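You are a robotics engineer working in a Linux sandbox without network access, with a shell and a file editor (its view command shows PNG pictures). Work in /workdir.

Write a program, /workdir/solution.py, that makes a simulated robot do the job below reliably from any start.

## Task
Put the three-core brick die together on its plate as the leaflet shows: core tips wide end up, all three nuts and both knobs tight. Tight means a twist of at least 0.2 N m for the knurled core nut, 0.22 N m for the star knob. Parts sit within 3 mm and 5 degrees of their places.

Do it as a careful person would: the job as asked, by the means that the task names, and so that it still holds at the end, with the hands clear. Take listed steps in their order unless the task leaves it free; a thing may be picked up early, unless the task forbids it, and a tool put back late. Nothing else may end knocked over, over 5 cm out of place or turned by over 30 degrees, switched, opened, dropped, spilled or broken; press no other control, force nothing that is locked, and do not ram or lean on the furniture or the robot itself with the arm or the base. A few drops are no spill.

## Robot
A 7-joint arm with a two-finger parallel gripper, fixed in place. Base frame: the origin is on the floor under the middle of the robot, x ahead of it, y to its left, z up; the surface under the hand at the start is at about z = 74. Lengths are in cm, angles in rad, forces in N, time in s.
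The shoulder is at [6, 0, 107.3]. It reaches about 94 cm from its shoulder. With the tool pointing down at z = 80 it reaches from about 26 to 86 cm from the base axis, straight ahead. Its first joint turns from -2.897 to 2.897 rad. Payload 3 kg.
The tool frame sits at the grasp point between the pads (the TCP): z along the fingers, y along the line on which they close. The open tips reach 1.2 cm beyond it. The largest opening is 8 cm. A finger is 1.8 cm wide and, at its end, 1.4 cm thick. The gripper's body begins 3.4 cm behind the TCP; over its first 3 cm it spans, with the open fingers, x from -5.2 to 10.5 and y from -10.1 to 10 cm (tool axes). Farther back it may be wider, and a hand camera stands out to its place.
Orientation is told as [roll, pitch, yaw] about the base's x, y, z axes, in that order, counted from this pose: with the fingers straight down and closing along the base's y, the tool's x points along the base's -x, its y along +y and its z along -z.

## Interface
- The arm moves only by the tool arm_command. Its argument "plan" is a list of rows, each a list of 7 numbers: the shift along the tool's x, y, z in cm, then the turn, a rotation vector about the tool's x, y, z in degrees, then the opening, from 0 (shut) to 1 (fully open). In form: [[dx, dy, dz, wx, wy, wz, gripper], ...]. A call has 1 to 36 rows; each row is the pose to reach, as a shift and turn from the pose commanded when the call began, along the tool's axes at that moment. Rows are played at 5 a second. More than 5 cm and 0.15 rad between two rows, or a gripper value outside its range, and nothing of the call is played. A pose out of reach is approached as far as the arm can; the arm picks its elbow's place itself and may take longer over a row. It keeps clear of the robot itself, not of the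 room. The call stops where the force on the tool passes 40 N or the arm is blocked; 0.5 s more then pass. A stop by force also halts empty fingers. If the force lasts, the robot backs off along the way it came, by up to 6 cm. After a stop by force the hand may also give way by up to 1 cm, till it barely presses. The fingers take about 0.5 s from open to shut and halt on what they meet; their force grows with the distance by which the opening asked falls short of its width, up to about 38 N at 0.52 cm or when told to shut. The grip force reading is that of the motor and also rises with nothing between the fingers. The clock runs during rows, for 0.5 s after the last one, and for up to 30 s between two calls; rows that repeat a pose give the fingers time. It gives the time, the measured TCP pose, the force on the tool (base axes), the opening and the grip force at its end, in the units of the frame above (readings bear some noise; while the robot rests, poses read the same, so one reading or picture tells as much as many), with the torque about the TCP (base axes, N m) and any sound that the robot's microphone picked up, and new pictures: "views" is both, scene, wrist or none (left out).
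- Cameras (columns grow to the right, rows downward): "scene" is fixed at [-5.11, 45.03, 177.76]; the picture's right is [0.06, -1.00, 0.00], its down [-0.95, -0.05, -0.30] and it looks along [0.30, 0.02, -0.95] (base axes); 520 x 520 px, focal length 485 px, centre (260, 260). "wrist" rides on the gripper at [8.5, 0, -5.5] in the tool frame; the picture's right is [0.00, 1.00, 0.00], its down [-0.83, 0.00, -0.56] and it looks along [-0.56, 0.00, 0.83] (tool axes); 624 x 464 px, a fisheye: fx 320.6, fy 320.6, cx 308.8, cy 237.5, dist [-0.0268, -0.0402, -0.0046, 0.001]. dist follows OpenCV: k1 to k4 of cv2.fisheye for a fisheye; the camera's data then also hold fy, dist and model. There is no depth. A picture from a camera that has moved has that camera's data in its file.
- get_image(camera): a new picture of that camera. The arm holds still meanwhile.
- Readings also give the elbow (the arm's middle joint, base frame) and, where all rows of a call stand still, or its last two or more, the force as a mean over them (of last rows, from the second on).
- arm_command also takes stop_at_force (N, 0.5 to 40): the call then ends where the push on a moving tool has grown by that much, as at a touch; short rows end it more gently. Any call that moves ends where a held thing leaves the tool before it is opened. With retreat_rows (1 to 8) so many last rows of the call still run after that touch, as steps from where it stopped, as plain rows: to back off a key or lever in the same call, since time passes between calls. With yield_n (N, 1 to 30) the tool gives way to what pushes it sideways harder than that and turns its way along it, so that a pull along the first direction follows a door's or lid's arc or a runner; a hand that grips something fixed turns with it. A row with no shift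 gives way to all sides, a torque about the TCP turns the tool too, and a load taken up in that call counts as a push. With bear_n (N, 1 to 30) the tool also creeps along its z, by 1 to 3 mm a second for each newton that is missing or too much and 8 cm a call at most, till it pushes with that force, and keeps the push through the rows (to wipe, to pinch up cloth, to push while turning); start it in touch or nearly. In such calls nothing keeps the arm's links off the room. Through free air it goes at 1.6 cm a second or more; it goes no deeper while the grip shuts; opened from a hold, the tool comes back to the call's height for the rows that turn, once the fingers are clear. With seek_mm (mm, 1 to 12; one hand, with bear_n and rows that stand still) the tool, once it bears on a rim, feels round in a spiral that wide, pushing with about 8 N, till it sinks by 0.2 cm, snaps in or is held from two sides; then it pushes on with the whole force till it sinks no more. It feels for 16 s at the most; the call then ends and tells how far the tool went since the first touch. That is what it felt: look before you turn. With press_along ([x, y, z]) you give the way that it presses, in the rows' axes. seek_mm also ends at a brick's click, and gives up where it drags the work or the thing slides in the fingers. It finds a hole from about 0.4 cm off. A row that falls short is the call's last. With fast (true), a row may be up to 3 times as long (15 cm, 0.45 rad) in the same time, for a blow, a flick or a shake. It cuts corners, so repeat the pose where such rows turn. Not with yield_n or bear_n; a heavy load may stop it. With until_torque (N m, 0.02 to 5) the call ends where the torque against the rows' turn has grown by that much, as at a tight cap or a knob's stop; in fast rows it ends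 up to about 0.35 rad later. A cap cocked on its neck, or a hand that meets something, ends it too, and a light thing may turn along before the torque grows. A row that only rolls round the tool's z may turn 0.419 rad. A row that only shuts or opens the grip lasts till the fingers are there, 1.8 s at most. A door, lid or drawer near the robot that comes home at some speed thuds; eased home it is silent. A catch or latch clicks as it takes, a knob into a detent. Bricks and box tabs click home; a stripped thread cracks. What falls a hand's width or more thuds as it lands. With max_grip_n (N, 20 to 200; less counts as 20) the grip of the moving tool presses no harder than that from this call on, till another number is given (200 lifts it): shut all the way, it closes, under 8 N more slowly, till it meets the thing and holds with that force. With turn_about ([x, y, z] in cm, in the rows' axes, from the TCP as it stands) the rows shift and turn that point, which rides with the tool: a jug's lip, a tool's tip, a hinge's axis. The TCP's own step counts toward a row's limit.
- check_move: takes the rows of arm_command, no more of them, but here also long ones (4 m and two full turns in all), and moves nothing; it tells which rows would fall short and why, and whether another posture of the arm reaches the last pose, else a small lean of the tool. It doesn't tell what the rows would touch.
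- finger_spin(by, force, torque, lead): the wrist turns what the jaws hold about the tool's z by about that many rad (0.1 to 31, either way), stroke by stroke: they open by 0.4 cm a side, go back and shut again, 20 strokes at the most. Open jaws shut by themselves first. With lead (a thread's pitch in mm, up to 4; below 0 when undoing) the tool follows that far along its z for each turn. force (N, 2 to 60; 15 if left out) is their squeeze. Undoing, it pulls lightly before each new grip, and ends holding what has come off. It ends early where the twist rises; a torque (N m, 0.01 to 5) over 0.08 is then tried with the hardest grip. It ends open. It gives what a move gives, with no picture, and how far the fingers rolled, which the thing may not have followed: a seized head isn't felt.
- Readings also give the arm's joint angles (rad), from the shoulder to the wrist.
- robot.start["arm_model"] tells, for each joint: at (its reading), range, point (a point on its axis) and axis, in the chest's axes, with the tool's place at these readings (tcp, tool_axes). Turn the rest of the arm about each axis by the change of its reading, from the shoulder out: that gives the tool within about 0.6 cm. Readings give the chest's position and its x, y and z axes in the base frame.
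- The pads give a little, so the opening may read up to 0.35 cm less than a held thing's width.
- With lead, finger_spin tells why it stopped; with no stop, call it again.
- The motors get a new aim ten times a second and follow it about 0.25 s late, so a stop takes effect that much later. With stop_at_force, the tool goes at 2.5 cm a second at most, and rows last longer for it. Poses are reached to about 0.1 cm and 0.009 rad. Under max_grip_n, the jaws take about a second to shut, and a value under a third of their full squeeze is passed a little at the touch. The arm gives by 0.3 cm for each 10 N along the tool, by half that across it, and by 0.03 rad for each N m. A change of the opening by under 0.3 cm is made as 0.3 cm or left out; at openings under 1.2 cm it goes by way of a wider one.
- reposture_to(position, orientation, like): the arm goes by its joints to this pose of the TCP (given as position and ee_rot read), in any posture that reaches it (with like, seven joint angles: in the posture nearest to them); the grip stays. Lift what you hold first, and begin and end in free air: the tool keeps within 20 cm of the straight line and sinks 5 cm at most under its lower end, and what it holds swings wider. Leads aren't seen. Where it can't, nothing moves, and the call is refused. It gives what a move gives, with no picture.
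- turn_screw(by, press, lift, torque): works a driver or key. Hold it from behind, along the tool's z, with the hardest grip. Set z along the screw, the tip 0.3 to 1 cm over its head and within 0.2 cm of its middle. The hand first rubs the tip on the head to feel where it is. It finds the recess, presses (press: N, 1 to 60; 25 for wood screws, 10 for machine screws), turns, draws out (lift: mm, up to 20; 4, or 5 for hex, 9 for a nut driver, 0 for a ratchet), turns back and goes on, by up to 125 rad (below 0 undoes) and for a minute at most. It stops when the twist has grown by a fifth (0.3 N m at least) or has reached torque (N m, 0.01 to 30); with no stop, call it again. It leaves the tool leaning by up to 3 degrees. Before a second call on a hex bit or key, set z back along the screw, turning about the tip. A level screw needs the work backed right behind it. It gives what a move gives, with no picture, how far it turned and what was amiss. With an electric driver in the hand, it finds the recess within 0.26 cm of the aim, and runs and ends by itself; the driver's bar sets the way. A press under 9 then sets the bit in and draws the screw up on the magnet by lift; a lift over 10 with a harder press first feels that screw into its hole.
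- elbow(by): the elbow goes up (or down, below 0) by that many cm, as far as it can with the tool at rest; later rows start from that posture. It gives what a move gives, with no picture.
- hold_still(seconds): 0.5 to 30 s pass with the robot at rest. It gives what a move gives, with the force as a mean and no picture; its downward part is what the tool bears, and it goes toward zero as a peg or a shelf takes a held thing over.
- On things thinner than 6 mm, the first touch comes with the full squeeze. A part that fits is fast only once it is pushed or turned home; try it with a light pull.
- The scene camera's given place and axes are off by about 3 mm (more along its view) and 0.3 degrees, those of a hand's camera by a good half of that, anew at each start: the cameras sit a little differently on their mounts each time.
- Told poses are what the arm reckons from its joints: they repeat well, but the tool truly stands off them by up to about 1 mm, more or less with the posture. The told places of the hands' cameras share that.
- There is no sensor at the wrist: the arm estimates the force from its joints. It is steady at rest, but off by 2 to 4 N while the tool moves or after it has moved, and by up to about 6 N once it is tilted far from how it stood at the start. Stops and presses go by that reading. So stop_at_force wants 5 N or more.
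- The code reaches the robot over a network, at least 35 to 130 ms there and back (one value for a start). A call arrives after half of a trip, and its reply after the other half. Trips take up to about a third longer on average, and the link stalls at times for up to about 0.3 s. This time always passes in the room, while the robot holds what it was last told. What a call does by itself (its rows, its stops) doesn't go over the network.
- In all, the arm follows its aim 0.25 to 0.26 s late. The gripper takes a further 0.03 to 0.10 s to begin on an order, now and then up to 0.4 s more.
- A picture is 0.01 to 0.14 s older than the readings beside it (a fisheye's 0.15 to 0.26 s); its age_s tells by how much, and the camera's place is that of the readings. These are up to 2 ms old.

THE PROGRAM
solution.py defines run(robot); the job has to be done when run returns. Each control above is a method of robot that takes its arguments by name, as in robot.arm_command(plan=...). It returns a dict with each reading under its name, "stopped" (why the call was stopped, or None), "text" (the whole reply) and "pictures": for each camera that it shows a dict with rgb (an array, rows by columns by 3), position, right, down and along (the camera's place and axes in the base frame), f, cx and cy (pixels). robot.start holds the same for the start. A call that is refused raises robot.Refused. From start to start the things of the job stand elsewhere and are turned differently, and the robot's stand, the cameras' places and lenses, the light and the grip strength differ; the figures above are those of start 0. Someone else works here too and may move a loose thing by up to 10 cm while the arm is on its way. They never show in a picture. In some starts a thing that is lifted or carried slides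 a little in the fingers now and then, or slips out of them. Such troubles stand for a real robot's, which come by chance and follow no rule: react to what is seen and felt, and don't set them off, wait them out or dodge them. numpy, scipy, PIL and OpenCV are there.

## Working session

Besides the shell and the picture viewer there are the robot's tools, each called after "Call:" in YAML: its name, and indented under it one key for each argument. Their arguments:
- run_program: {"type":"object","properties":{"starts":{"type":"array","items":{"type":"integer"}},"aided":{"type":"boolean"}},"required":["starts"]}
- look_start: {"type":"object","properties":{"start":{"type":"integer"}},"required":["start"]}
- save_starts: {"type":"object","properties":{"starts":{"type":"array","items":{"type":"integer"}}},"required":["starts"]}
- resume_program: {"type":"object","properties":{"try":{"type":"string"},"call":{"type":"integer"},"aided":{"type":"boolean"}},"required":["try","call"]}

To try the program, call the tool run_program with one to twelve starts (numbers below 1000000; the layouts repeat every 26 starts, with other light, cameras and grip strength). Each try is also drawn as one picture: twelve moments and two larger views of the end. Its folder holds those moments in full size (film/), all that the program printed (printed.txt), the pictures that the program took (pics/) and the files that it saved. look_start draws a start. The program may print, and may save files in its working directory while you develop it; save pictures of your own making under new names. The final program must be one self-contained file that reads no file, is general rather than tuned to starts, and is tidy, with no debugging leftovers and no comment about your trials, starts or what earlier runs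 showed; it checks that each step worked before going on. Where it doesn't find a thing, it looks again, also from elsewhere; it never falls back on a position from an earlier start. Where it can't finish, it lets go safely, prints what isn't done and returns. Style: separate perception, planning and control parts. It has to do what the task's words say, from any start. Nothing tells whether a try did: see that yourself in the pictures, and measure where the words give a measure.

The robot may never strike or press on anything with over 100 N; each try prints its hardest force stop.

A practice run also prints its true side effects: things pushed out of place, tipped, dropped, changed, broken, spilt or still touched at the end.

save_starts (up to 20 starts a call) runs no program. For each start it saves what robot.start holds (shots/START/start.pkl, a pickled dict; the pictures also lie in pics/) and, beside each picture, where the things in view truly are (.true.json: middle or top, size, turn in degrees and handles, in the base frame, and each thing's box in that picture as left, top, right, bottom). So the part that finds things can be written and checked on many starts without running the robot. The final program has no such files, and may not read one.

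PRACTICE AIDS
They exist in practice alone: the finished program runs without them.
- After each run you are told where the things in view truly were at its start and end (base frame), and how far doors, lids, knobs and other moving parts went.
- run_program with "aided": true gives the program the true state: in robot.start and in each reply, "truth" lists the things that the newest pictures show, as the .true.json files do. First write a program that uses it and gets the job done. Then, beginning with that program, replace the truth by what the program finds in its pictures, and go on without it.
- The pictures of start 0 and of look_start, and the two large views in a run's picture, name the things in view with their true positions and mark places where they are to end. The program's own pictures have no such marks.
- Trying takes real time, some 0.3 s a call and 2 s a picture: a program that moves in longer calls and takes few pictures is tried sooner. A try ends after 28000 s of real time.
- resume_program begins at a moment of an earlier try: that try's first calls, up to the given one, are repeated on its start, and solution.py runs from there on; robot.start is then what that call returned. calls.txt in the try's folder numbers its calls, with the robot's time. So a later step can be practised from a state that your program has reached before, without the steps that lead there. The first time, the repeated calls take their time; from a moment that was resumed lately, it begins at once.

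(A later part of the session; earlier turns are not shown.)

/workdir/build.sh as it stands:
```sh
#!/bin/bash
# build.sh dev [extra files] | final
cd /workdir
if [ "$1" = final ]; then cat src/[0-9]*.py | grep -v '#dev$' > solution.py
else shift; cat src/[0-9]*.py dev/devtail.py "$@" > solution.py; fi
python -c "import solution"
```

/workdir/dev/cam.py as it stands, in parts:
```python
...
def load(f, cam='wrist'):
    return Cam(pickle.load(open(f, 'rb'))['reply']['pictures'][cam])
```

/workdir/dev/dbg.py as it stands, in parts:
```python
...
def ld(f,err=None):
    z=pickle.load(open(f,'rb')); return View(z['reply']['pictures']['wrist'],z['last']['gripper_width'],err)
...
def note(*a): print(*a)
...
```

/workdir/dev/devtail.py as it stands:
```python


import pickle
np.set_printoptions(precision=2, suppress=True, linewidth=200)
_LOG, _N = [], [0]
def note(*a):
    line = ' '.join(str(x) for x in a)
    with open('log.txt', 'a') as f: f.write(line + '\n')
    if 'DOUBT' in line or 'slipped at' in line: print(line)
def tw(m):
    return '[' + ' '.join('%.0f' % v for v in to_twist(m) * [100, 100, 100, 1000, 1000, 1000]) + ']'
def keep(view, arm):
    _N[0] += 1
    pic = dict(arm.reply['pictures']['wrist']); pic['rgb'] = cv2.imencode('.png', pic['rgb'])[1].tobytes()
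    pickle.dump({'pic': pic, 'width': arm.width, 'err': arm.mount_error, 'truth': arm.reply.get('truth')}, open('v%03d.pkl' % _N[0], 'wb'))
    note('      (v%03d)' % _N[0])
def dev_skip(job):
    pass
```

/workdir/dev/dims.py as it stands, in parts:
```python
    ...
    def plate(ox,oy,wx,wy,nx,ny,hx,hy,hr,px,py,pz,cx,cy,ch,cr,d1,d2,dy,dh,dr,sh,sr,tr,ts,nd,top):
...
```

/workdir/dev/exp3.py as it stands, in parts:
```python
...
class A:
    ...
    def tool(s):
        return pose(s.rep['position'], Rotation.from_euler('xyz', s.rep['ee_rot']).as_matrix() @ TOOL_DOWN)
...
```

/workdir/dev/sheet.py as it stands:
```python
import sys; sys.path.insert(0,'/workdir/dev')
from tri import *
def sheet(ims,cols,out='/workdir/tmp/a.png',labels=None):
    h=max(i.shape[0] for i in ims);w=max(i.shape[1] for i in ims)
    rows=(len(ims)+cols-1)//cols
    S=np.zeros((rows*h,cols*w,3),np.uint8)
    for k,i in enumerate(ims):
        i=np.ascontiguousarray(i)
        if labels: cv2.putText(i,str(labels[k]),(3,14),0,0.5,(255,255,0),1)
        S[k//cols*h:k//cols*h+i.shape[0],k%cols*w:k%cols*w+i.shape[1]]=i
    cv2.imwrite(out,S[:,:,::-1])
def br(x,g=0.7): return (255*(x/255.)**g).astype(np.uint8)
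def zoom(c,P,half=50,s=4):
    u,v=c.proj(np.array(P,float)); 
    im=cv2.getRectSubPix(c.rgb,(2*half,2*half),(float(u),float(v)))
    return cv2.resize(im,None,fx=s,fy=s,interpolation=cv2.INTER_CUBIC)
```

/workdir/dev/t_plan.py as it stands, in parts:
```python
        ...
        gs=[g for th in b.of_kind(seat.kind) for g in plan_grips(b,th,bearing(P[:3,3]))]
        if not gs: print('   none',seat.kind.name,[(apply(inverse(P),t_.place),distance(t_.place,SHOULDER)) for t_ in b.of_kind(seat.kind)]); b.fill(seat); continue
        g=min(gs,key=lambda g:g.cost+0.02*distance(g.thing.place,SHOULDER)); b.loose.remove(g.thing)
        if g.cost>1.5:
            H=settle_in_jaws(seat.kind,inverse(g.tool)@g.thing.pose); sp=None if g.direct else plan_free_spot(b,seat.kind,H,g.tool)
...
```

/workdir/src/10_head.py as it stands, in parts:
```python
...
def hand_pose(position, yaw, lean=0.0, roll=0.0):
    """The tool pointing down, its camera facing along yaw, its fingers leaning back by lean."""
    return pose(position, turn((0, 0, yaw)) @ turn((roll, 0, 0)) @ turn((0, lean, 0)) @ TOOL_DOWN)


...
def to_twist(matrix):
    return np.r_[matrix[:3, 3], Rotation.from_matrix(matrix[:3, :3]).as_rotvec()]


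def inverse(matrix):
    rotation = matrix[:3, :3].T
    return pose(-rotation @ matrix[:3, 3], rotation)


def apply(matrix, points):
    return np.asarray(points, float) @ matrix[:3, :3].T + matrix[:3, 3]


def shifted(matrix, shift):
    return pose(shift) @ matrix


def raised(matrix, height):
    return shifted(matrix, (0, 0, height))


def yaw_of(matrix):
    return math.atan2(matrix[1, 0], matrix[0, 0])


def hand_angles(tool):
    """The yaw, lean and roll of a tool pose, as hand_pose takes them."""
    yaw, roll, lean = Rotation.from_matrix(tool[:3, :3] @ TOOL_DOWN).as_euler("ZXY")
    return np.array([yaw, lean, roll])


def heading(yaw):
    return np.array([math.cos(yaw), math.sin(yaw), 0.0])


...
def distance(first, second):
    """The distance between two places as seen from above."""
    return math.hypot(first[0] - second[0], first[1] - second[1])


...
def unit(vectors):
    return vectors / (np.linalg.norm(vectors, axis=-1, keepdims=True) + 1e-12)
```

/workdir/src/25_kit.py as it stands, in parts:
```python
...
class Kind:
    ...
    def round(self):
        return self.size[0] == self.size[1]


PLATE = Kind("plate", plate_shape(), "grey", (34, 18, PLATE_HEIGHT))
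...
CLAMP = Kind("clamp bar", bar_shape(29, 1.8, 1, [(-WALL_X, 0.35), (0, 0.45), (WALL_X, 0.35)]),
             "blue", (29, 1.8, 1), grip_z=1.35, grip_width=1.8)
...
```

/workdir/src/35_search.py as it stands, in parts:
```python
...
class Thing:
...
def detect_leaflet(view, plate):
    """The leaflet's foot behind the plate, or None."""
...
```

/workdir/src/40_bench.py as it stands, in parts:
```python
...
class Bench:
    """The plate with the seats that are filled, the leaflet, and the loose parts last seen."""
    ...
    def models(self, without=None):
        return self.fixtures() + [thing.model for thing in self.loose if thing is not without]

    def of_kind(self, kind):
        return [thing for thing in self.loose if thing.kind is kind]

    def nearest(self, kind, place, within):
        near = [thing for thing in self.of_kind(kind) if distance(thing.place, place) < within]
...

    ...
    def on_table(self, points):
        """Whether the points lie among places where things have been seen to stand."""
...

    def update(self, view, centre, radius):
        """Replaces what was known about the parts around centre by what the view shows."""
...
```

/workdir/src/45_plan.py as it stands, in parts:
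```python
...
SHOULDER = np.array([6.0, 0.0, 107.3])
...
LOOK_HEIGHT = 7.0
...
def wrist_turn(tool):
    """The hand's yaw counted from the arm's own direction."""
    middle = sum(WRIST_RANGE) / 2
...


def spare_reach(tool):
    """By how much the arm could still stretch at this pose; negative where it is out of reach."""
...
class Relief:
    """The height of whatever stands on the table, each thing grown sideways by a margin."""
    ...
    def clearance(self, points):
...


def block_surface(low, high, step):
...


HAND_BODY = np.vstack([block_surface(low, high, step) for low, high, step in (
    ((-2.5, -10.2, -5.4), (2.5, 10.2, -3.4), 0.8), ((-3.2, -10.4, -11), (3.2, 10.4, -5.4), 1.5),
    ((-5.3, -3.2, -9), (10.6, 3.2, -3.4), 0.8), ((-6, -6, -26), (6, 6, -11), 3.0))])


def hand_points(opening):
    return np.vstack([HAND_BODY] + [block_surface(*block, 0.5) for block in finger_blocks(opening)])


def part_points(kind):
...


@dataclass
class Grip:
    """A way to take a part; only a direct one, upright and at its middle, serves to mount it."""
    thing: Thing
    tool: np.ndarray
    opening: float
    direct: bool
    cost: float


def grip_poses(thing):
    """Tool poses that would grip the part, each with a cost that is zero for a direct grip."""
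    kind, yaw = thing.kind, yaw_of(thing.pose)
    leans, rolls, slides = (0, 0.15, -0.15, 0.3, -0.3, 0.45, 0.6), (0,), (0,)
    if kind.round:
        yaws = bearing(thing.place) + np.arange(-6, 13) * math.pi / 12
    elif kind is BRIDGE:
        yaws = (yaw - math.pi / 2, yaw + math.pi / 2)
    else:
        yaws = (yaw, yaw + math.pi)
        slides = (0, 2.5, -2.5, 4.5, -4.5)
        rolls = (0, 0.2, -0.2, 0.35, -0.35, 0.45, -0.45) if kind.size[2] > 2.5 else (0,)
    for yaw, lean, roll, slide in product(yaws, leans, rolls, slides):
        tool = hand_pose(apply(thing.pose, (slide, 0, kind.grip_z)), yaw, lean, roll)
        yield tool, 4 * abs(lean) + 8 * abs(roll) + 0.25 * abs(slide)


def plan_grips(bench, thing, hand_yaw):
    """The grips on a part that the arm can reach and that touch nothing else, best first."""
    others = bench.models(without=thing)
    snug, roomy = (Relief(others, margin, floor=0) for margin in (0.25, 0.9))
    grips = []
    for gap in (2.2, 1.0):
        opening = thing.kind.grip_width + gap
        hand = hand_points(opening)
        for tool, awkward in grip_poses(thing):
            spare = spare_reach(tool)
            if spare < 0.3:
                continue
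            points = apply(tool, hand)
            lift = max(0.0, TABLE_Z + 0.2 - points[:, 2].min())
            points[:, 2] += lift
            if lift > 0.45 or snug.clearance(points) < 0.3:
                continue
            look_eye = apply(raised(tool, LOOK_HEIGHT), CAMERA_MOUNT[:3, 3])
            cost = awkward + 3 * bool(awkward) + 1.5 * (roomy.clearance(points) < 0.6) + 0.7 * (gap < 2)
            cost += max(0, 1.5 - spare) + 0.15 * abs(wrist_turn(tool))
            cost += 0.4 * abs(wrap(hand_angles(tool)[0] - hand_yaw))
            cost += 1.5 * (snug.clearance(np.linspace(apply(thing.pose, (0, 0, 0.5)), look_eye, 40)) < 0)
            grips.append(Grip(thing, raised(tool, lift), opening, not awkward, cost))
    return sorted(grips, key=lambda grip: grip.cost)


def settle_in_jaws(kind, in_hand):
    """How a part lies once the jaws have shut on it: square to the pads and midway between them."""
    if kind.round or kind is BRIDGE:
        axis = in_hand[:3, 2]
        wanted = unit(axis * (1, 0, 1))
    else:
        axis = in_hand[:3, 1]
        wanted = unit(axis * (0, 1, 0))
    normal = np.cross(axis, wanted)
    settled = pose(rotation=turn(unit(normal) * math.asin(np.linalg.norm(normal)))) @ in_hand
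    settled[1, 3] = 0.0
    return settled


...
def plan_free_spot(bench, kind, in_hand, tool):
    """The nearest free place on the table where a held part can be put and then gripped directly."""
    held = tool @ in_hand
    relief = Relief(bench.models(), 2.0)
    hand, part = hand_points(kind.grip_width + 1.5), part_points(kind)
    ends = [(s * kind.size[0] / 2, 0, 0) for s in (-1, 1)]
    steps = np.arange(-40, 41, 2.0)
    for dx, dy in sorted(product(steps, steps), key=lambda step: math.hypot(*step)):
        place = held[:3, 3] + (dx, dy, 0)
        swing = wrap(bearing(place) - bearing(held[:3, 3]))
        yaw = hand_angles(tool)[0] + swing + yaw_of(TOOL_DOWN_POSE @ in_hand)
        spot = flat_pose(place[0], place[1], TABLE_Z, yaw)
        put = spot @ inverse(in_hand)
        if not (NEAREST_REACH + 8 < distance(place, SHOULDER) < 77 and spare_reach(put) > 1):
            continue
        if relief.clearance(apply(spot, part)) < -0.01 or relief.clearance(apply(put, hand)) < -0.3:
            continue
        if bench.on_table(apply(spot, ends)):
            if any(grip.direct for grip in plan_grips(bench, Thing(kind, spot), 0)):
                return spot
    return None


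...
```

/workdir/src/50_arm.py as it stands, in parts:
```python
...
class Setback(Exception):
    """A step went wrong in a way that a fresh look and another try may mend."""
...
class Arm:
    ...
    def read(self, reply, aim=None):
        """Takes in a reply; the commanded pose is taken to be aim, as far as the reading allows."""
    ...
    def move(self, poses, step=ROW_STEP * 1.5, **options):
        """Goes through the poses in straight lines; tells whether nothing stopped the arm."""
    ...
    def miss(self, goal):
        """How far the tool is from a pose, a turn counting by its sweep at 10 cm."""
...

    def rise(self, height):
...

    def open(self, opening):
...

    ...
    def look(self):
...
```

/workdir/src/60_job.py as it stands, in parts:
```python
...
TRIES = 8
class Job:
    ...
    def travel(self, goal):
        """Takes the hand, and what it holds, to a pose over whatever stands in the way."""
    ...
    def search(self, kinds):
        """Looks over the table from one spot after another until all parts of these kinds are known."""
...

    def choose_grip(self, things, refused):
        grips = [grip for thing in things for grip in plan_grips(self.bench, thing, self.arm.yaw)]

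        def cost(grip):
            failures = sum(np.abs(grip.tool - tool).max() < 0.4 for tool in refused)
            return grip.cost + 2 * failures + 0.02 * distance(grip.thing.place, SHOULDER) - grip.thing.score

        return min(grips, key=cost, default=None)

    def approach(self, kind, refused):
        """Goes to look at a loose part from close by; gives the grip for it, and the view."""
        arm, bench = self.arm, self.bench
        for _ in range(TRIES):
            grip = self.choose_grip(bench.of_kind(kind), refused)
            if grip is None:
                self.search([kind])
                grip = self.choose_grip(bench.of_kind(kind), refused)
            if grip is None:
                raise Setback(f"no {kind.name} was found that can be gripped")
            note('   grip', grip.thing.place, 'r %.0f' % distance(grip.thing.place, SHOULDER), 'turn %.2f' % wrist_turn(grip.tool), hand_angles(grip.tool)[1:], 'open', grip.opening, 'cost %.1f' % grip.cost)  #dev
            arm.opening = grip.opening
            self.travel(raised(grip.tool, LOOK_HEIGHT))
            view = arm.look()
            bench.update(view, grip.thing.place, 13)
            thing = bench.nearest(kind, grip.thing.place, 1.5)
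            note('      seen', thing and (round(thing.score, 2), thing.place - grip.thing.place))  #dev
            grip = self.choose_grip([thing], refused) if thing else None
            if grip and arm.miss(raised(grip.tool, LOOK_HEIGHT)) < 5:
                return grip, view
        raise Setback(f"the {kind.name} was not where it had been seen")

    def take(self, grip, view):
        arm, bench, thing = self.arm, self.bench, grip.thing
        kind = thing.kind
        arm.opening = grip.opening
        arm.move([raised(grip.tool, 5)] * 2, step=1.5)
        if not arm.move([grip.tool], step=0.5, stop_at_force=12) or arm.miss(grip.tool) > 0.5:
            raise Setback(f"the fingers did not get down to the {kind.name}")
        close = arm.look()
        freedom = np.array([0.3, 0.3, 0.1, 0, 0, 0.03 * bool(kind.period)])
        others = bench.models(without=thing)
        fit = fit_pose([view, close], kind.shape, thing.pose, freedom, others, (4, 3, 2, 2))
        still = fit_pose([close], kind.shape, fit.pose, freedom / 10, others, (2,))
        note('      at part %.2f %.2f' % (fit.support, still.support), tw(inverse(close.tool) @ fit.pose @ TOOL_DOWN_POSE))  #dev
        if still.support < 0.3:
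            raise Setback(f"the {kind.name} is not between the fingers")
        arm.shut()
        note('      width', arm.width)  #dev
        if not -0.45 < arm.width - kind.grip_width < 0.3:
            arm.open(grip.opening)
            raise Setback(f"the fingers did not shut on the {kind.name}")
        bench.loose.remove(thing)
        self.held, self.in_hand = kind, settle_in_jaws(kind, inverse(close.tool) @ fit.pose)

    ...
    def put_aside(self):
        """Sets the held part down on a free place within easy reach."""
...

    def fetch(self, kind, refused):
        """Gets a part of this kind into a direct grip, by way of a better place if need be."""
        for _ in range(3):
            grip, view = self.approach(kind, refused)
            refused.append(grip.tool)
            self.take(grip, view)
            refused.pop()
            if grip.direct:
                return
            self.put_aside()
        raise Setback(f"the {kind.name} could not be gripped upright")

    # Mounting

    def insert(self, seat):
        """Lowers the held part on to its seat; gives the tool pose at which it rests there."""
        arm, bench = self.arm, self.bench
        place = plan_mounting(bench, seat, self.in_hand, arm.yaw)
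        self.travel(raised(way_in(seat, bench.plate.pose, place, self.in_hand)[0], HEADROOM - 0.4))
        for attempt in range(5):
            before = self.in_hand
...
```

```bash
cd /workdir && d=$(ls -d runs/* | tail -1); grep stopped $d/log.txt | cut -c 1-60,120-; python - <<EOF
import pickle
o=pickle.load(open('$d/probe.pkl','rb'))
xs=[]
for x,y,free,z,depth,F in o:
    if not xs or xs[-1]!=x: xs.append(x); print('\nx %5.1f:'%x,end='')
    print('  %5.1f:%s%4.1f'%(y,'>' if free else '=',F),end='')
EOF
ls -l --time-style=full-iso runs/007_start*/printed.txt | cut -c 30-; ls -l --time-style=full-iso runs/007_start{1,2,21}/00*.pkl | cut -c 30-
```

```text
      stopped: stopped in row 11: the force on the tool chan the r [55.83, 6.95, 76.57] [-0.5, 1.0, 4.9] 0.0
      stopped: stopped in row 11: the force on the tool chan the r [55.05, 5.65, 76.52] [-0.7, -0.5, 2.4] 0.0
      stopped: stopped in row 11: the force on the tool chan the r [56.57, 6.69, 76.63] [-2.2, 2.1, 3.8] 0.0
      stopped: stopped in row 10: the force on the tool chan the r [57.72, 3.03, 76.63] [-0.2, 0.6, 2.8] 0.0
      stopped: stopped in row 11: the force on the tool chan the r [57.83, 4.19, 76.62] [-0.9, 0.2, 3.3] 0.0
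      stopped: stopped in row 8: the force on the tool changthe ro [65.55, 14.73, 77.06] [-1.7, 2.1, 3.6] 0.0
      stopped: stopped in row 11: the force on the tool chan the r [55.67, 13.37, 75.96] [-1.8, 1.7, 4.1] 0.0
      stopped: stopped in row 9: the force on the tool changthe ro [56.92, 12.34, 76.85] [-3.4, 1.2, 1.5] 0.0
      stopped: stopped in row 8: the force on the tool changthe ro [55.74, 14.03, 76.97] [-2.3, 3.9, 1.4] 0.0
      stopped: stopped in row 7: the force on the tool changthe ro [56.2, 13.16, 77.65] [-1.8, 2.0, 3.7] 0.0
      stopped: stopped in row 5: the force on the tool passe the c [56.74, 11.97, 77.72] [-0.4, 1.0, 1.2] 1.01
      stopped: stopped in row 6: the force on the tool changthe ro [56.7, 8.95, 77.74] [0.0, 1.0, 1.2] 0.0
      stopped: stopped in row 6: the force on the tool changthe ro [65.2, 2.01, 77.69] [-1.3, 0.5, 4.3] 0.0
      stopped: stopped in row 7: the force on the tool changthe ro [57.73, -2.34, 77.65] [0.1, -0.9, 1.4] 0.0
      stopped: stopped in row 5: the force on the tool changthe ro [56.26, -3.31, 77.69] [0.8, 2.4, 1.7] 0.0
      stopped: stopped in row 8: the force on the tool changthe ro [55.86, -4.0, 77.15] [-1.2, 0.6, 1.4] 0.0
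      stopped: stopped in row 11: the force on the tool chan the r [57.2, 9.86, 76.07] [0.3, 1.3, 2.5] 0.0

x  -5.9:   -4.0:> 3.8   -3.0:> 4.7   -2.0:> 3.3    0.0:> 3.1    2.0:> 2.7    3.0:> 3.1    4.0:> 3.6
x  -5.2:   -4.0:> 2.0   -3.0:> 3.0   -2.0:> 2.3    0.0:= 2.5    2.0:= 1.3    3.0:> 3.1    4.0:> 1.5
x  -4.4:   -4.0:> 2.1   -3.0:> 2.6   -2.0:> 1.8    0.0:= 1.7    2.0:> 3.9    3.0:> 3.3    4.0:> 3.0
x  -3.6:   -4.0:> 2.9   -3.0:> 2.1   -2.0:> 2.0    0.0:= 2.9    2.0:> 2.8    3.0:> 2.2    4.0:> 3.8
x  -2.9:   -4.0:> 3.1   -3.0:> 3.2   -2.0:> 2.8    0.0:= 2.9    2.0:> 2.3    3.0:> 2.6    4.0:> 3.2
x   2.9:   -4.0:> 2.7   -3.0:> 2.1   -2.0:> 3.2    0.0:> 3.5    2.0:> 1.7    3.0:> 3.4    4.0:> 4.0
x   3.6:   -4.0:> 2.0   -3.0:> 3.7   -2.0:> 2.8    0.0:> 2.6    2.0:> 2.6    3.0:> 2.5    4.0:> 3.4
x   5.0:   -4.0:> 2.7   -3.0:> 2.6   -2.0:> 2.1    0.0:> 3.4    2.0:> 2.3    3.0:> 2.5    4.0:> 1.8
x   7.0:   -4.0:> 2.2   -3.0:> 1.6   -2.0:> 1.9    0.0:> 1.6    2.0:> 3.0    3.0:> 2.9    4.0:> 2.7
x   8.5:   -4.0:> 3.5   -3.0:> 2.4   -2.0:> 3.1    0.0:> 3.1    2.0:> 2.7    3.0:> 2.8    4.0:> 3.3
x  10.0:   -4.0:> 2.2   -3.0:> 3.0   -2.0:> 2.7    0.0:> 1.7    2.0:> 2.6    3.0:> 2.9    4.0:> 4.1
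x  10.9:   -4.0:> 2.5   -3.0:> 3.6   -2.0:> 2.9    0.0:= 3.4    2.0:> 2.9    3.0:> 1.3    4.0:> 1.8
x  -3.2:  -10.2:> 2.4   -9.4:> 3.0   -8.0:> 2.0   -5.5:> 3.5    5.5:> 3.1    8.0:> 2.4    9.4:> 2.0   10.2:> 3.1
x  -2.7:  -10.2:> 2.7   -9.4:> 3.1   -8.0:> 2.6   -5.5:> 3.3    5.5:> 2.6    8.0:> 2.7    9.4:> 1.9   10.2:> 2.2
x  -2.2:  -10.2:> 2.1   -9.4:= 3.1   -8.0:= 0.0   -5.5:> 3.6    5.5:> 3.5    8.0:> 2.5    9.4:> 2.9   10.2:> 1.8
x   0.0:  -10.2:= 0.7   -9.4:= 0.9   -8.0:= 1.1   -5.5:= 1.2    5.5:= 3.9    8.0:= 4.1    9.4:= 1.7   10.2:= 0.3
x   2.2:  -10.2:> 2.7   -9.4:> 3.4   -8.0:> 3.9   -5.5:= 1.5    5.5:> 2.8    8.0:> 2.1    9.4:> 2.3   10.2:> 2.9
x   2.7:  -10.2:> 3.3   -9.4:> 3.5   -8.0:> 2.0   -5.5:> 2.1    5.5:> 2.6    8.0:> 2.9    9.4:> 3.3   10.2:> 1.8
x   3.2:  -10.2:> 3.0   -9.4:> 2.2   -8.0:> 3.1   -5.5:> 3.0    5.5:> 3.4    8.0:> 1.9    9.4:> 3.9   10.2:> 3.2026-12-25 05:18:12.247394888 +0000 runs/007_start1/printed.txt
026-12-25 05:16:33.071390705 +0000 runs/007_start11/printed.txt
026-12-25 05:17:27.271392991 +0000 runs/007_start15/printed.txt
026-12-25 05:17:26.823392972 +0000 runs/007_start18/printed.txt
026-12-25 05:16:33.907390740 +0000 runs/007_start19/printed.txt
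026-12-25 05:17:28.579393046 +0000 runs/007_start2/printed.txt
026-12-25 05:16:32.247390670 +0000 runs/007_start20/printed.txt
026-12-25 05:18:08.675394737 +0000 runs/007_start21/printed.txt
026-12-25 05:16:33.931390741 +0000 runs/007_start3/printed.txt
026-12-25 05:17:28.407393039 +0000 runs/007_start4/printed.txt
026-12-25 05:18:11.663394863 +0000 runs/007_start8/printed.txt
026-12-25 05:18:10.107394798 +0000 runs/007_start9/printed.txt
84 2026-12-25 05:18:11.761607508 +0000 runs/007_start1/001_first.pkl
77 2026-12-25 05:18:17.344769751 +0000 runs/007_start1/002_survey.pkl
80 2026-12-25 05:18:21.061571749 +0000 runs/007_start1/003_survey.pkl
82 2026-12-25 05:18:26.031853454 +0000 runs/007_start1/004_survey.pkl
73 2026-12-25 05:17:27.832188487 +0000 runs/007_start2/001_first.pkl
76 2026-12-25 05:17:33.696191101 +0000 runs/007_start2/002_survey.pkl
75 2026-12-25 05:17:37.312793868 +0000 runs/007_start2/003_survey.pkl
77 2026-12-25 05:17:42.628244360 +0000 runs/007_start2/004_survey.pkl
88 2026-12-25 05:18:08.081844846 +0000 runs/007_start21/001_first.pkl
86 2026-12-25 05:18:13.653693221 +0000 runs/007_start21/002_survey.pkl
83 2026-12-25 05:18:17.275395100 +0000 runs/007_start21/003_survey.pkl
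84 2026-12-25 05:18:21.550320529 +0000 runs/007_start21/004_survey.pkl
```

```bash
cd /workdir && python - <<'EOF'
s=open('src/45_plan.py').read()
i=s.index("HAND_BODY = "); j=s.index("def hand_points")
s=s[:i]+'''HAND_BODY = np.vstack([block_surface(low, high, step) for low, high, step in (
    ((-1.9, -10.1, -5.4), (1.9, 10.1, -3.4), 0.7), ((-3.0, -10.4, -11), (3.0, 10.4, -5.4), 1.5),
    ((-5.3, -1.9, -9), (0, 1.9, -4.5), 0.7), ((0, -2, -9), (7.5, 2, -5.3), 0.7),
    ((7.5, -2, -9), (10.6, 2, -4.7), 0.7), ((-6, -6, -26), (6, 6, -11), 3.0))])


'''+s[j:]
s=s.replace('''def settle_in_jaws(''','''def plan_push(bench, thing):
    """Two tool poses and an opening that slide a cramped part to where it can be gripped."""
    kind, relief = thing.kind, Relief(bench.models(without=thing), 0.25, floor=0)
    part = apply(thing.pose, part_points(kind))
    sides = 12 if kind.round else 4
    for length, side, back, lean in product((3, 6, 10), range(sides), (0, math.pi), (0, 0.2, -0.2)):
        yaw = yaw_of(thing.pose) + 2 * math.pi * side / sides
        broadside = not kind.round and side % 2
        opening = 6.0 if broadside else 0.4 * kind.size[1] * kind.round
        behind = kind.size[1 if broadside else 0] / 2 + 1.4
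        start = hand_pose(thing.place - behind * heading(yaw) + (0, 0, 1.5 + abs(lean)), yaw + back, lean)
        shifts = np.linspace(0, length + 0.5, 2 * length)[:, None] * heading(yaw)
        end, spot = shifted(start, shifts[-1]), shifted(thing.pose, length * heading(yaw))
        if min(spare_reach(start), spare_reach(end)) < 0.3 or not bench.on_table([spot[:3, 3]]):
            continue
        hand = apply(start, hand_points(opening))
        if all(relief.clearance(hand + shift) > 0.3 and relief.clearance(part + 0.3 * heading(yaw) + shift) > -0.1
               for shift in shifts) and plan_grips(bench, Thing(kind, spot), 0, without=thing):
            return start, end, opening
    return None


def settle_in_jaws(''')
s=s.replace('''def plan_grips(bench, thing, hand_yaw):''','''def plan_grips(bench, thing, hand_yaw, without=None):''').replace("others = bench.models(without=thing)\n    snug","others = bench.models(without=without or thing)\n    snug")
open('src/45_plan.py','w').write(s)
s=open('dev/t_plan.py').read()
s=s.replace("for t_ in b.of_kind(seat.kind)]); b.fill","for t_ in b.of_kind(seat.kind)],[(lambda p:p and (apply(inverse(P),p[0][:3,3]),apply(inverse(P),p[1][:3,3]),p[2]))(plan_push(b,t_)) for t_ in b.of_kind(seat.kind)]); b.fill").replace("g.cost>1.5","g.cost>3")
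open('dev/t_plan.py','w').write(s)
EOF
python dev/t_plan.py | cut -c1-230
```

```text
1 [1, 3, 3, 3, 4, 2, 2, 2]
   short liner [-10.1  14.3] r 73 turn -1.48 [-0.15  0.  ] [-2.1  0.   3. ] 4.0 cost 6.5 spare 7.6 [-25.6   7.2]
   3.8s
2 [1, 3, 3, 3, 3, 2, 2, 2]
   core tip [39.6 17. ] r 84 turn -0.00 [-0.3  0. ] [0.6 0.  1.8] 5.6 cost 4.6 spare 1.3 [38.1  9.9]
   core nut [28.  17.7] r 80 turn 0.26 [-0.15  0.  ] [0.2 0.  1.4] 4.9 cost 3.7 spare 2.2 [25.2 14.9]
   none short liner [] []
   clamp bar [ -0.9 -17.9] r 41 turn 1.41 [0.15 0.  ] [4.2 0.  2.1] 4.0 cost 7.1 spare 20.6 None
   2.9s
3 [1, 3, 3, 3, 4, 2, 2, 2]
   core sleeve [20.3 16.3] r 81 turn 0.26 [-0.15  0.  ] [0.3 0.  2. ] 4.0 cost 3.7 spare 1.9 [25.9 10.7]
   core tip [28.3 21.1] r 86 turn 3.14 [0.6 0. ] [-1.1  0.   1.6] 5.6 cost 7.0 spare 1.7 [26.9 11.2]
   short liner [-32.2   3.1] r 81 turn 0.90 [-0.3  0. ] [0.8 0.  2.6] 4.0 cost 4.8 spare 1.8 [-26.6   0.3]
   short liner [-32.2  10.2] r 87 turn 1.32 [ 0.   -0.45] [-4.5  0.   2.7] 4.0 cost 9.3 spare 0.7 [-25.4   1.4]
   clamp bar [ -2.2 -18.1] r 49 turn 1.23 [0. 0.] [4.5 0.  1.3] 4.0 cost 6.4 spare 29.0 [ -5.  -20.9]
   2.9s
4 [1, 2, 3, 2, 4, 2, 2, 2]
   none core sleeve [] []
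   none core nut [] []
   short liner [-28.9  17.9] r 82 turn 0.48 [-0.15 -0.35] [0.4 0.  2.7] 4.0 cost 6.8 spare 3.1 [-25.6  10.2]
   none clamp bar [(array([ -1.716, -18.081,   0.011]), 37.946811406849285)] [(array([ -1.664, -15.782,   1.711]), array([ -1.743, -19.281,   1.711]), 6.0)]
   2.9s
8 [1, 3, 3, 3, 4, 2, 2, 2]
   clamp bar [  6.9 -21.9] r 26 turn 1.77 [0. 0.] [-4.5  0.   1.4] 2.8 cost 7.2 spare 5.5 [24.  10.6]
   clamp bar [ -2.1 -18.2] r 31 turn 1.20 [0. 0.] [4.5 0.  1.3] 4.0 cost 6.4 spare 11.1 [29.2  6.7]
   3.7s
9 [1, 2, 3, 3, 4, 2, 2, 2]
   none core sleeve [] []
   core tip [34.4 20.3] r 80 turn 0.52 [-0.15  0.  ] [0.3 0.  1.9] 5.6 cost 3.7 spare 2.5 [31.5 17.5]
   short liner [-28.7  17.9] r 80 turn 0.64 [ 0.  -0.2] [2.5 0.  2.7] 4.0 cost 6.8 spare 0.4 [-25.6   7.1]
   3.0s
11 [1, 3, 3, 3, 4, 2, 2, 2]
   short liner [-23.2  10.1] r 66 turn -1.03 [0. 0.] [-2.5  0.   2.7] 4.0 cost 4.0 spare 15.1 [-21.8   8.7]
   none clamp bar [(array([ -1.236, -17.23 ,   0.065]), 32.7573615808622)] [(array([ -1.24 , -14.93 ,   1.765]), array([ -1.234, -18.43 ,   1.765]), 6.0)]
   3.8s
15 [1, 3, 3, 3, 4, 2, 2, 2]
   short liner [ 2.9 12.9] r 68 turn 1.28 [0.15 0.  ] [-2.9  0.   2.3] 2.8 cost 7.1 spare 12.2 [21.3 11.5]
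   none clamp bar [(array([  4.748, -16.265,   0.053]), 38.33807945722275)] [(array([  4.796, -13.966,   1.553]), array([  4.723, -17.465,   1.553]), 6.0)]
   3.3s
18 [1, 3, 3, 3, 4, 2, 2, 2]
   core sleeve [33.2 23.4] r 78 turn 0.79 [-0.3  0. ] [0.6 0.  1.9] 4.0 cost 5.9 spare 5.5 [35.2 21.4]
   short liner [-25.8  -6.8] r 61 turn 0.87 [0. 0.] [-4.5  0.   2.7] 4.0 cost 4.8 spare 21.2 None
   short liner [-30.9  -3.1] r 68 turn 0.79 [0. 0.] [4.5 0.  2.7] 4.0 cost 4.8 spare 9.1 None
   none clamp bar [(array([  0.042, -17.721,  -0.   ]), 38.00316268876811)] [(array([  0.024, -15.422,   1.7  ]), array([  0.051, -18.921,   1.7  ]), 6.0)]
   3.3s
19 [1, 3, 3, 3, 4, 2, 2, 2]
   core sleeve [28.5 23.4] r 76 turn 1.83 [-0.3  0. ] [0.6 0.  1.9] 4.0 cost 5.0 spare 1.8 [35.6  7.9]
   short liner [-17.3  13.4] r 67 turn 1.21 [0.45 0.  ] [2.9 0.  4.4] 4.0 cost 6.7 spare 7.9 [-18.7  12. ]
   none clamp bar [(array([ -0.359, -17.671,   0.032]), 32.14693829533154)] [(array([ -0.348, -15.371,   1.732]), array([ -0.365, -18.871,   1.732]), 6.0)]
   3.2s
20 [1, 3, 3, 3, 4, 2, 2, 2]
   core sleeve [33.3 24. ] r 82 turn 0.52 [-0.3  0. ] [0.6 0.  1.9] 4.0 cost 4.3 spare 2.1 [27.6  4.2]
   clamp bar [  2.9 -18. ] r 37 turn 1.35 [0. 0.] [4.5 0.  1.3] 4.0 cost 6.4 spare 16.6 [  2.9 -20.9]
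   3.0s
21 [1, 3, 3, 3, 4, 2, 2, 2]
   short liner [-16.3  13.8] r 73 turn -1.62 [0. 0.] [-4.5  0.   2.7] 4.0 cost 4.9 spare 7.4 [-20.6  12.4]
   short liner [ 3.6 13.5] r 68 turn 1.23 [0. 0.] [-2.5  0.   2.7] 2.8 cost 6.5 spare 12.7 [20.6 10.8]
   3.4s
```

```bash
cd /workdir && cat > /tmp/t.py <<'EOF'
import sys,time; sys.path.insert(0,'/workdir/dev')
from dbg import *
i=18
d=f'runs/007_start{i}'; P=pickle.load(open(d+'/plate.pkl','rb'))
b=Bench(Thing(PLATE,P)); b.leaflet=detect_leaflet(ld(f'{d}/001_first.pkl'),b.plate)
for k,x in enumerate((-26,0,26)): b.update(ld(f'{d}/00{k+2}_survey.pkl'),apply(P,(x,-4,0)),27)
for t in b.loose: print(t.kind.name,to_twist(inverse(P)@t.pose)[[0,1,2,5]],round(t.score,2))
print(cv2.convexHull(np.array(b.firm_ground,np.float32)).reshape(-1,2))
EOF
python /tmp/t.py
```

```text
core nut [ 23.591 -13.014  -0.003   1.58 ] 1.11
core tip [22.4    2.168 -0.004  1.58 ] 1.01
clamp bar [  0.042 -17.721  -0.     -3.134] 1.0
core tip [ 29.782 -11.756  -0.005   1.58 ] 0.98
core tip [23.326 -3.463 -0.004  1.58 ] 0.94
core sleeve [45.745 -0.769 -0.004  1.58 ] 0.94
core sleeve [48.03   4.411 -0.004  1.58 ] 0.94
star knob [ 21.221 -20.103  -0.004   1.471] 0.93
star knob [ 30.466 -21.743  -0.004   0.922] 0.82
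core sleeve [33.192 23.4   -0.003  1.58 ] 0.78
core nut [34.925  1.477 -0.003  1.58 ] 0.78
clamp bar [  0.282 -24.484  -0.002   3.136] 0.7
core nut [34.891 14.935 -0.005  1.58 ] 0.66
core bridge [ -1.632 -13.343  -0.006   3.068] 0.98
long liner [-26.898 -14.458  -0.003   2.861] 0.86
short liner [-25.763  -6.829  -0.003   3.121] 0.77
short liner [-25.94    0.881  -0.006  -3.088] 0.77
short liner [-27.019  13.28   -0.004  -1.785] 0.81
long liner [-29.572 -21.717  -0.008   3.077] 0.79
short liner [-30.906  -3.08   -0.006  -3.119] 0.67
[[ 81.715 -18.535]
 [ 72.174  41.77 ]
 [ 55.852  45.814]
 [ 37.203  44.659]
 [ 34.062  14.846]
 [ 36.6   -15.376]
 [ 57.426 -30.855]
 [ 62.584 -33.19 ]]
```

```bash
cd /workdir && python - <<'EOF'
s=open('src/45_plan.py').read()
s=s.replace('''    """Tool poses that would grip the part, each with a cost that is zero for a direct grip."""''','''    """Tool poses that would grip the part, how awkward each is, and whether it is direct."""''')
s=s.replace('''        yield tool, 4 * abs(lean) + 8 * abs(roll) + 0.25 * abs(slide)
''','''        direct = not lean and not roll and abs(slide) <= (0 if kind is CLAMP else 2.5)
        yield tool, 4 * abs(lean) + 8 * abs(roll) + 0.5 * abs(slide) + 3 * (not direct), direct
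''')
s=s.replace("for tool, awkward in grip_poses(thing):","for tool, cost, direct in grip_poses(thing):")
s=s.replace("cost = awkward + 3 * bool(awkward) + 1.5 * (roomy.clearance(points) < 0.6) + 0.7 * (gap < 2)","cost += 1.0 * (roomy.clearance(points) < 0.6) + 0.5 * (gap < 2)")
s=s.replace("opening, not awkward, cost","opening, direct, cost")
s=s.replace('''def plan_push(bench, thing):
    """Two tool poses and an opening that slide a cramped part to where it can be gripped."""''','''def plan_push(bench, thing, direct):
    """Two tool poses and an opening that slide a cramped part to where it can be gripped (directly)."""''')
s=s.replace('''        if all(relief.clearance(hand + shift) > 0.3 and relief.clearance(part + 0.3 * heading(yaw) + shift) > -0.1
               for shift in shifts) and plan_grips(bench, Thing(kind, spot), 0, without=thing):
            return start, end, opening
''','''        if all(relief.clearance(hand + shift) > 0.3 for shift in shifts) \\
                and all(relief.clearance(part + shift) > -0.1 for shift in shifts[1:]):
            grips = plan_grips(bench, Thing(kind, spot), 0, without=thing)
            if any(grip.direct or not direct for grip in grips):
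                return Push(thing, start, end, opening)
''')
s=s.replace('''def grip_poses(thing):''','''@dataclass
class Push:
    """A way to slide a part over the table with the finger tips, from tool to end."""
    thing: Thing
    tool: np.ndarray
    end: np.ndarray
    opening: float


def grip_poses(thing):''')
s=s.replace('''    """Two tool poses and an opening that slide a cramped part to where it can be gripped (directly)."""''','''    """The shortest push that brings a cramped part to where it can be gripped, directly if so asked."""''')
s=s.replace("relief = Relief(bench.models(), 2.0)","relief = Relief(bench.models(), 1.4)").replace("steps = np.arange(-40, 41, 2.0)","steps = np.arange(-70, 71, 2.0)")
s=s.replace('''def settle_in_jaws(''','''def plan_handling(bench, things, hand_yaw, failed):
    """The best grip on any of these parts, or a push where that serves better; None if there is neither."""
    def cost(grip):
        failures = sum(np.abs(grip.tool - tool).max() < 0.4 for tool in failed)
        return grip.cost + 2 * failures + 0.02 * distance(grip.thing.place, SHOULDER) - grip.thing.score

    def push(direct):
        return next(filter(None, (plan_push(bench, thing, direct) for thing in things)), None)

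    grip = min((grip for thing in things for grip in plan_grips(bench, thing, hand_yaw)), key=cost, default=None)
    if grip is None:
        return push(True) or push(False)
    if not grip.direct and grip.thing.kind is CLAMP:
        return push(True) or grip
    return grip


def settle_in_jaws(''')
open('src/45_plan.py','w').write(s)

s=open('src/60_job.py').read()
i=s.index("    def choose_grip"); j=s.index("    def take(")
s=s[:i]+'''    def approach(self, kind, failed):
        """Goes to look at a loose part from close by; gives the grip or push for it, and the view."""
        arm, bench = self.arm, self.bench
        for _ in range(TRIES):
            plan = plan_handling(bench, bench.of_kind(kind), arm.yaw, failed)
            if plan is None:
                self.search([kind])
                plan = plan_handling(bench, bench.of_kind(kind), arm.yaw, failed)
            if plan is None:
                raise Setback(f"no {kind.name} was found that can be gripped")
            note('  ', type(plan).__name__, plan.thing.place, 'r %.0f' % distance(plan.thing.place, SHOULDER), 'turn %.2f' % wrist_turn(plan.tool), hand_angles(plan.tool)[1:], 'open', plan.opening, 'cost %.1f' % getattr(plan, 'cost', 0))  #dev
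            arm.opening = plan.opening
            self.travel(raised(plan.tool, LOOK_HEIGHT))
            view = arm.look()
            bench.update(view, plan.thing.place, 13)
            thing = bench.nearest(kind, plan.thing.place, 1.5)
            note('      seen', thing and (round(thing.score, 2), thing.place - plan.thing.place))  #dev
            plan = plan_handling(bench, [thing], arm.yaw, failed) if thing else None
            if plan and arm.miss(raised(plan.tool, LOOK_HEIGHT)) < 5:
                return plan, view
        raise Setback(f"the {kind.name} was not where it had been seen")

    def lower_fingers(self, plan):
        arm = self.arm
        arm.opening = plan.opening
        arm.move([raised(plan.tool, 5)] * 2, step=1.5)
        if not arm.move([plan.tool], step=0.5, stop_at_force=12) or arm.miss(plan.tool) > 0.5:
            raise Setback(f"the fingers did not get down to the {plan.thing.kind.name}")

    def slide(self, push):
        self.lower_fingers(push)
        self.arm.move([push.end], step=0.5, stop_at_force=20)
        way = unit(push.end[:3, 3] - push.tool[:3, 3])
        push.thing.pose = shifted(push.thing.pose, self.arm.tool[:3, 3] - push.tool[:3, 3] - 0.5 * way)
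        self.arm.move([shifted(self.arm.aim, -0.4 * way)])
        self.arm.rise(LOOK_HEIGHT)

'''+s[j:]
s=s.replace('''        arm.opening = grip.opening
        arm.move([raised(grip.tool, 5)] * 2, step=1.5)
        if not arm.move([grip.tool], step=0.5, stop_at_force=12) or arm.miss(grip.tool) > 0.5:
            raise Setback(f"the fingers did not get down to the {kind.name}")
''','''        self.lower_fingers(grip)
''')
i=s.index("    def fetch("); j=s.index("    # Mounting")
s=s[:i]+'''    def fetch(self, kind, failed):
        """Gets a part of this kind into a direct grip, by way of a better place if need be."""
        for _ in range(4):
            plan, view = self.approach(kind, failed)
            if isinstance(plan, Push):
                self.slide(plan)
                continue
            failed.append(plan.tool)
            self.take(plan, view)
            failed.pop()
            if plan.direct:
                return
            self.put_aside()
        raise Setback(f"the {kind.name} could not be gripped upright")

'''+s[j:]
s=s.replace("refused","failed")
open('src/60_job.py','w').write(s)
EOF
./build.sh dev
```

```text
(no output)
```

Call:
run_program:
  starts: [0,3,8,19]
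  aided: true

```text
start 0: the program ran to its end; ended at 1370 s after 485 calls; force stops 2, the hardest at 40 N; side effects: die knob0 is still touched; picture: runs/009_start0/film.png
truly, at the start (base frame, cm): core bridge middle [29.5, 43.1, 77.1], turned -46.0 degrees; core sleeve middle [59.0, 27.5, 74.9], turned 134.0 degrees; core tip middle [56.0, 37.8, 75.1], turned 156.0 degrees; core sleeve middle [58.6, 54.0, 74.9], turned 96.0 degrees; core tip middle [52.7, 26.4, 75.1], turned -63.0 degrees; core sleeve middle [70.3, 37.6, 74.9], turned -25.0 degrees; core tip middle [62.2, 44.3, 75.1], turned 128.0 degrees; short liner middle [14.1, 64.2, 75.5], turned -34.0 degrees; short liner middle [21.1, 71.0, 75.5], turned -37.0 degrees; short liner middle [22.7, 82.2, 75.5], turned -112.0 degrees; short liner middle [42.9, 65.6, 75.5], turned -31.0 degrees; long liner middle [6.6, 60.8, 75.5], turned -56.0 degrees; clamp bar middle [20.3, 36.1, 74.5], turned -46.0 degrees; long liner middle [-1.2, 59.2, 75.5], turned 145.0 degrees; clamp bar middle [23.5, 41.1, 74.5], turned -36.0 degrees; knurled core nut middle [40.8, 27.3, 74.6], turned 109.0 degrees
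truly, at the end (base frame, cm): core bridge middle [38.0, 52.1, 78.0], turned -45.0 degrees; core tip middle [37.9, 52.1, 79.0], turned 141.0 degrees; core tip middle [32.8, 57.2, 79.0], turned -63.0 degrees; core tip middle [43.0, 47.0, 79.0], turned 129.0 degrees; short liner middle [47.6, 52.3, 77.7], turned -45.0 degrees; short liner middle [38.1, 61.7, 77.7], turned -45.0 degrees; short liner middle [28.3, 51.9, 77.7], turned -45.0 degrees; short liner middle [37.8, 42.6, 77.7], turned -45.0 degrees; long liner middle [28.4, 61.8, 77.7], turned -135.0 degrees; clamp bar middle [42.9, 57.0, 79.7], turned -45.0 degrees; long liner middle [47.6, 42.5, 77.7], turned 45.0 degrees; clamp bar middle [33.1, 47.3, 79.7], turned -45.0 degrees; knurled core nut middle [32.8, 57.2, 80.8], turned 91.0 degrees; knurled core nut middle [38.0, 52.1, 80.8], turned 133.0 degrees; knurled core nut middle [43.1, 47.0, 80.8], turned -42.0 degrees; star knob middle [42.8, 57.1, 99.5], turned 154.0 degrees
star knob: the star knob did not go on to its seat
star knob: the star knob did not go on to its seat
star knob: the star knob did not go on to its seat
star knob: the star knob did not go on to its seat
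star knob: the star knob did not go on to its seat
star knob: the star knob did not go on to its seat
star knob: the star knob did not go on to its seat
star knob: the star knob did not go on to its seat
Not done: the star knob could not be mounted.

start 3: the program ran to its end; ended at 754 s after 359 calls; force stops 0; side effects: die nut1 is still touched; picture: runs/009_start3/film.png
truly, at the start (base frame, cm): core bridge middle [33.4, 45.2, 77.1], turned -47.0 degrees; core sleeve middle [67.6, 52.8, 74.9], turned 3.0 degrees; core tip middle [56.2, 19.1, 75.1], turned 140.0 degrees; core sleeve middle [40.2, 21.3, 74.9], turned 139.0 degrees; core tip middle [57.3, 36.0, 75.1], turned 33.0 degrees; core sleeve middle [63.0, 45.2, 74.9], turned -92.0 degrees; core tip middle [76.8, 50.5, 75.1], turned 153.0 degrees; short liner middle [15.2, 72.4, 75.5], turned -47.0 degrees; short liner middle [20.6, 74.0, 75.5], turned -47.0 degrees; short liner middle [21.0, 80.5, 75.5], turned -49.0 degrees; short liner middle [26.1, 85.5, 75.5], turned 150.0 degrees; long liner middle [9.2, 61.3, 75.5], turned -62.0 degrees; clamp bar middle [9.2, 52.5, 74.5], turned -45.0 degrees; long liner middle [12.0, 69.4, 75.5], turned -44.0 degrees; clamp bar middle [27.2, 44.1, 74.5], turned -40.0 degrees; knurled core nut middle [39.1, 27.9, 74.6], turned 102.0 degrees
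truly, at the end (base frame, cm): core bridge middle [41.5, 55.7, 78.0], turned -45.0 degrees; core sleeve middle [46.6, 50.5, 77.0], turned 5.0 degrees; core tip middle [36.5, 60.7, 79.0], turned 140.0 degrees; core tip middle [41.5, 55.6, 79.0], turned 48.0 degrees; core tip middle [46.6, 50.5, 79.0], turned 0.0 degrees; short liner middle [15.2, 72.4, 75.5], turned -47.0 degrees; short liner middle [20.6, 74.0, 75.5], turned -47.0 degrees; short liner middle [21.0, 80.5, 75.5], turned -49.0 degrees; short liner middle [26.1, 85.5, 75.5], turned 150.0 degrees; long liner middle [9.2, 61.3, 75.5], turned -62.0 degrees; clamp bar middle [9.2, 52.5, 74.5], turned -45.0 degrees; long liner middle [12.0, 69.4, 75.5], turned -44.0 degrees; clamp bar middle [27.2, 44.1, 74.5], turned -40.0 degrees; knurled core nut middle [36.4, 60.8, 80.8], turned 70.0 degrees; knurled core nut middle [36.4, 60.8, 99.9], turned -94.0 degrees; knurled core nut middle [59.1, 56.8, 74.6], turned -171.0 degrees
core nut: the core nut did not become tight
core nut: the core nut did not go on to its seat
core nut: the core nut did not go on to its seat
core nut: the core nut did not go on to its seat
core nut: the core nut did not go on to its seat
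core nut: the core nut did not go on to its seat
core nut: the core nut did not go on to its seat
core nut: the core nut did not go on to its seat
Not done: the core nut could not be mounted.

start 8: the program crashed; ended at 547 s after 357 calls; force stops 0; side effects: none; picture: runs/009_start8/film.png
truly, at the start (base frame, cm): core bridge middle [41.6, 13.8, 77.1], turned -87.0 degrees; core sleeve middle [45.1, -14.9, 74.9], turned 44.0 degrees; core tip middle [57.7, -17.5, 75.1], turned -76.0 degrees; core sleeve middle [66.5, -1.6, 74.9], turned -178.0 degrees; core tip middle [63.2, -17.2, 75.1], turned -85.0 degrees; core sleeve middle [47.7, -21.7, 74.9], turned 35.0 degrees; core tip middle [70.7, -29.2, 75.1], turned 16.0 degrees; short liner middle [71.4, 38.8, 75.5], turned 65.0 degrees; short liner middle [49.2, 31.8, 75.5], turned 62.0 degrees; short liner middle [57.9, 35.2, 75.5], turned -81.0 degrees; short liner middle [64.6, 31.8, 75.5], turned -86.0 degrees; long liner middle [41.3, 38.8, 75.5], turned 78.0 degrees; clamp bar middle [31.7, -1.4, 74.5], turned 88.0 degrees; long liner middle [34.0, 35.0, 75.5], turned 84.0 degrees; clamp bar middle [35.7, 7.6, 74.5], turned -90.0 degrees; knurled core nut middle [39.7, -16.5, 74.6], turned 13.0 degrees
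truly, at the end (base frame, cm): core bridge middle [54.7, 6.9, 76.2], turned -74.0 degrees; core sleeve middle [55.7, -0.2, 75.5], turned 108.0 degrees; core tip middle [55.7, 7.2, 76.2], turned -67.0 degrees; core sleeve middle [53.8, 6.7, 76.1], turned -89.0 degrees; core tip middle [53.8, 14.1, 76.8], turned -73.0 degrees; core sleeve middle [51.8, 13.6, 76.7], turned 102.0 degrees; core tip middle [57.7, 0.3, 75.7], turned 73.0 degrees; short liner middle [71.4, 38.8, 75.5], turned 65.0 degrees; short liner middle [49.2, 31.8, 75.5], turned 62.0 degrees; short liner middle [57.9, 35.2, 75.5], turned -81.0 degrees; short liner middle [64.6, 31.8, 75.5], turned -86.0 degrees; long liner middle [41.3, 38.8, 75.5], turned 78.0 degrees; clamp bar middle [31.7, -1.4, 74.5], turned 88.0 degrees; long liner middle [34.0, 35.0, 75.5], turned 84.0 degrees; clamp bar middle [35.7, 7.6, 74.5], turned -90.0 degrees; knurled core nut middle [56.1, 14.8, 77.0], turned -73.0 degrees
core nut: the core nut did not go on to its seat
core nut: the arm fell short
core nut: the core nut did not go on to its seat
core nut: the core nut did not go on to its seat
core nut: the core nut did not go on to its seat
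core nut: the core nut did not go on to its seat
core nut: the core nut did not go on to its seat
core nut: the core nut did not go on to its seat
Not done: the core nut could not be mounted.
Traceback (most recent call last):
  File "solution.py", line 1496, in run
    job.arm.rise(10)
    ~~~~~~~~~~~~^^^^
  File "solution.py", line 1193, in rise
    return self.move([raised(self.aim, min(height, 1.0)), raised(self.aim, height)], step=2.0)
           ~~~~~~~~~^^^^^^^^^^^^^^^^^^^^^^^^^^^^^^^^^^^^^^^^^^^^^^^^^^^^^^^^^^^^^^^^^^^^^^^^^^
  File "solution.py", line 1181, in move
    if self.play(rows[:count], **options)["stopped"]:
       ~~~~~~~~~^^^^^^^^^^^^^^^^^^^^^^^^^
  File "solution.py", line 1167, in play
    return self.read(self.robot.arm_command(plan=plan, **options), poses[-1])
           ~~~~~~~~~^^^^^^^^^^^^^^^^^^^^^^^^^^^^^^^^^^^^^^^^^^^^^^^^^^^^^^^^^
  File "solution.py", line 1152, in read
    raise Slipped("the part slipped out of the fingers")
<run_path>.Slipped: the part slipped out of the fingers

start 19: the program ran to its end; ended at 1478 s after 402 calls; force stops 0; side effects: none; picture: runs/009_start19/film.png
truly, at the start (base frame, cm): core bridge middle [38.4, -19.5, 77.1], turned -136.0 degrees; core sleeve middle [18.0, -47.0, 74.9], turned -118.0 degrees; core tip middle [18.1, -39.9, 75.1], turned -32.0 degrees; core sleeve middle [41.5, -67.8, 74.9], turned -96.0 degrees; core tip middle [24.5, -53.1, 75.1], turned -150.0 degrees; core sleeve middle [25.2, -45.4, 74.9], turned -85.0 degrees; core tip middle [32.6, -61.2, 75.1], turned -10.0 degrees; short liner middle [61.2, -6.0, 75.5], turned -144.0 degrees; short liner middle [63.4, -11.1, 75.5], turned -143.0 degrees; short liner middle [75.7, -17.1, 75.5],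 turned 29.0 degrees; short liner middle [66.8, -28.2, 75.5], turned 48.0 degrees; long liner middle [49.4, 4.7, 75.5], turned -164.0 degrees; clamp bar middle [15.3, -26.8, 74.5], turned 43.0 degrees; long liner middle [59.0, 0.4, 75.5], turned 39.0 degrees; clamp bar middle [32.8, -18.2, 74.5], turned -135.0 degrees; knurled core nut middle [14.5, -35.3, 74.6], turned 175.0 degrees
truly, at the end (base frame, cm): core bridge middle [45.1, -30.9, 78.0], turned -135.0 degrees; core sleeve middle [45.1, -30.9, 77.0], turned -103.0 degrees; core tip middle [50.2, -25.8, 79.0], turned -17.0 degrees; core sleeve middle [40.0, -36.0, 77.0], turned -174.0 degrees; core tip middle [22.6, -54.9, 75.7], turned 140.0 degrees; core sleeve middle [50.1, -25.8, 77.0], turned -85.0 degrees; core tip middle [45.1, -30.8, 79.0], turned -11.0 degrees; short liner middle [61.2, -6.0, 75.5], turned -144.0 degrees; short liner middle [63.4, -11.1, 75.5], turned -143.0 degrees; short liner middle [75.7, -17.1, 75.5], turned 29.0 degrees; short liner middle [66.8, -28.2, 75.5], turned 48.0 degrees; long liner middle [49.4, 4.7, 75.5], turned -164.0 degrees; clamp bar middle [15.3, -26.8, 74.5], turned 43.0 degrees; long liner middle [59.0, 0.4, 75.5], turned 39.0 degrees; clamp bar middle [32.8, -18.2, 74.5], turned -135.0 degrees; knurled core nut middle [14.5, -35.3, 74.6], turned 175.0 degrees
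core tip: the part slipped out of the fingers
   slipped at 229.2 [ 25.97 -51.43  79.5 ] plate frame [28.    1.03  5.51]
core tip: no core tip was found that can be gripped
core tip: no core tip was found that can be gripped
core tip: no core tip was found that can be gripped
core tip: no core tip was found that can be gripped
core tip: no core tip was found that can be gripped
core tip: no core tip was found that can be gripped
core tip: no core tip was found that can be gripped
core tip: no core tip was found that can be gripped
Not done: the core tip could not be mounted.
```

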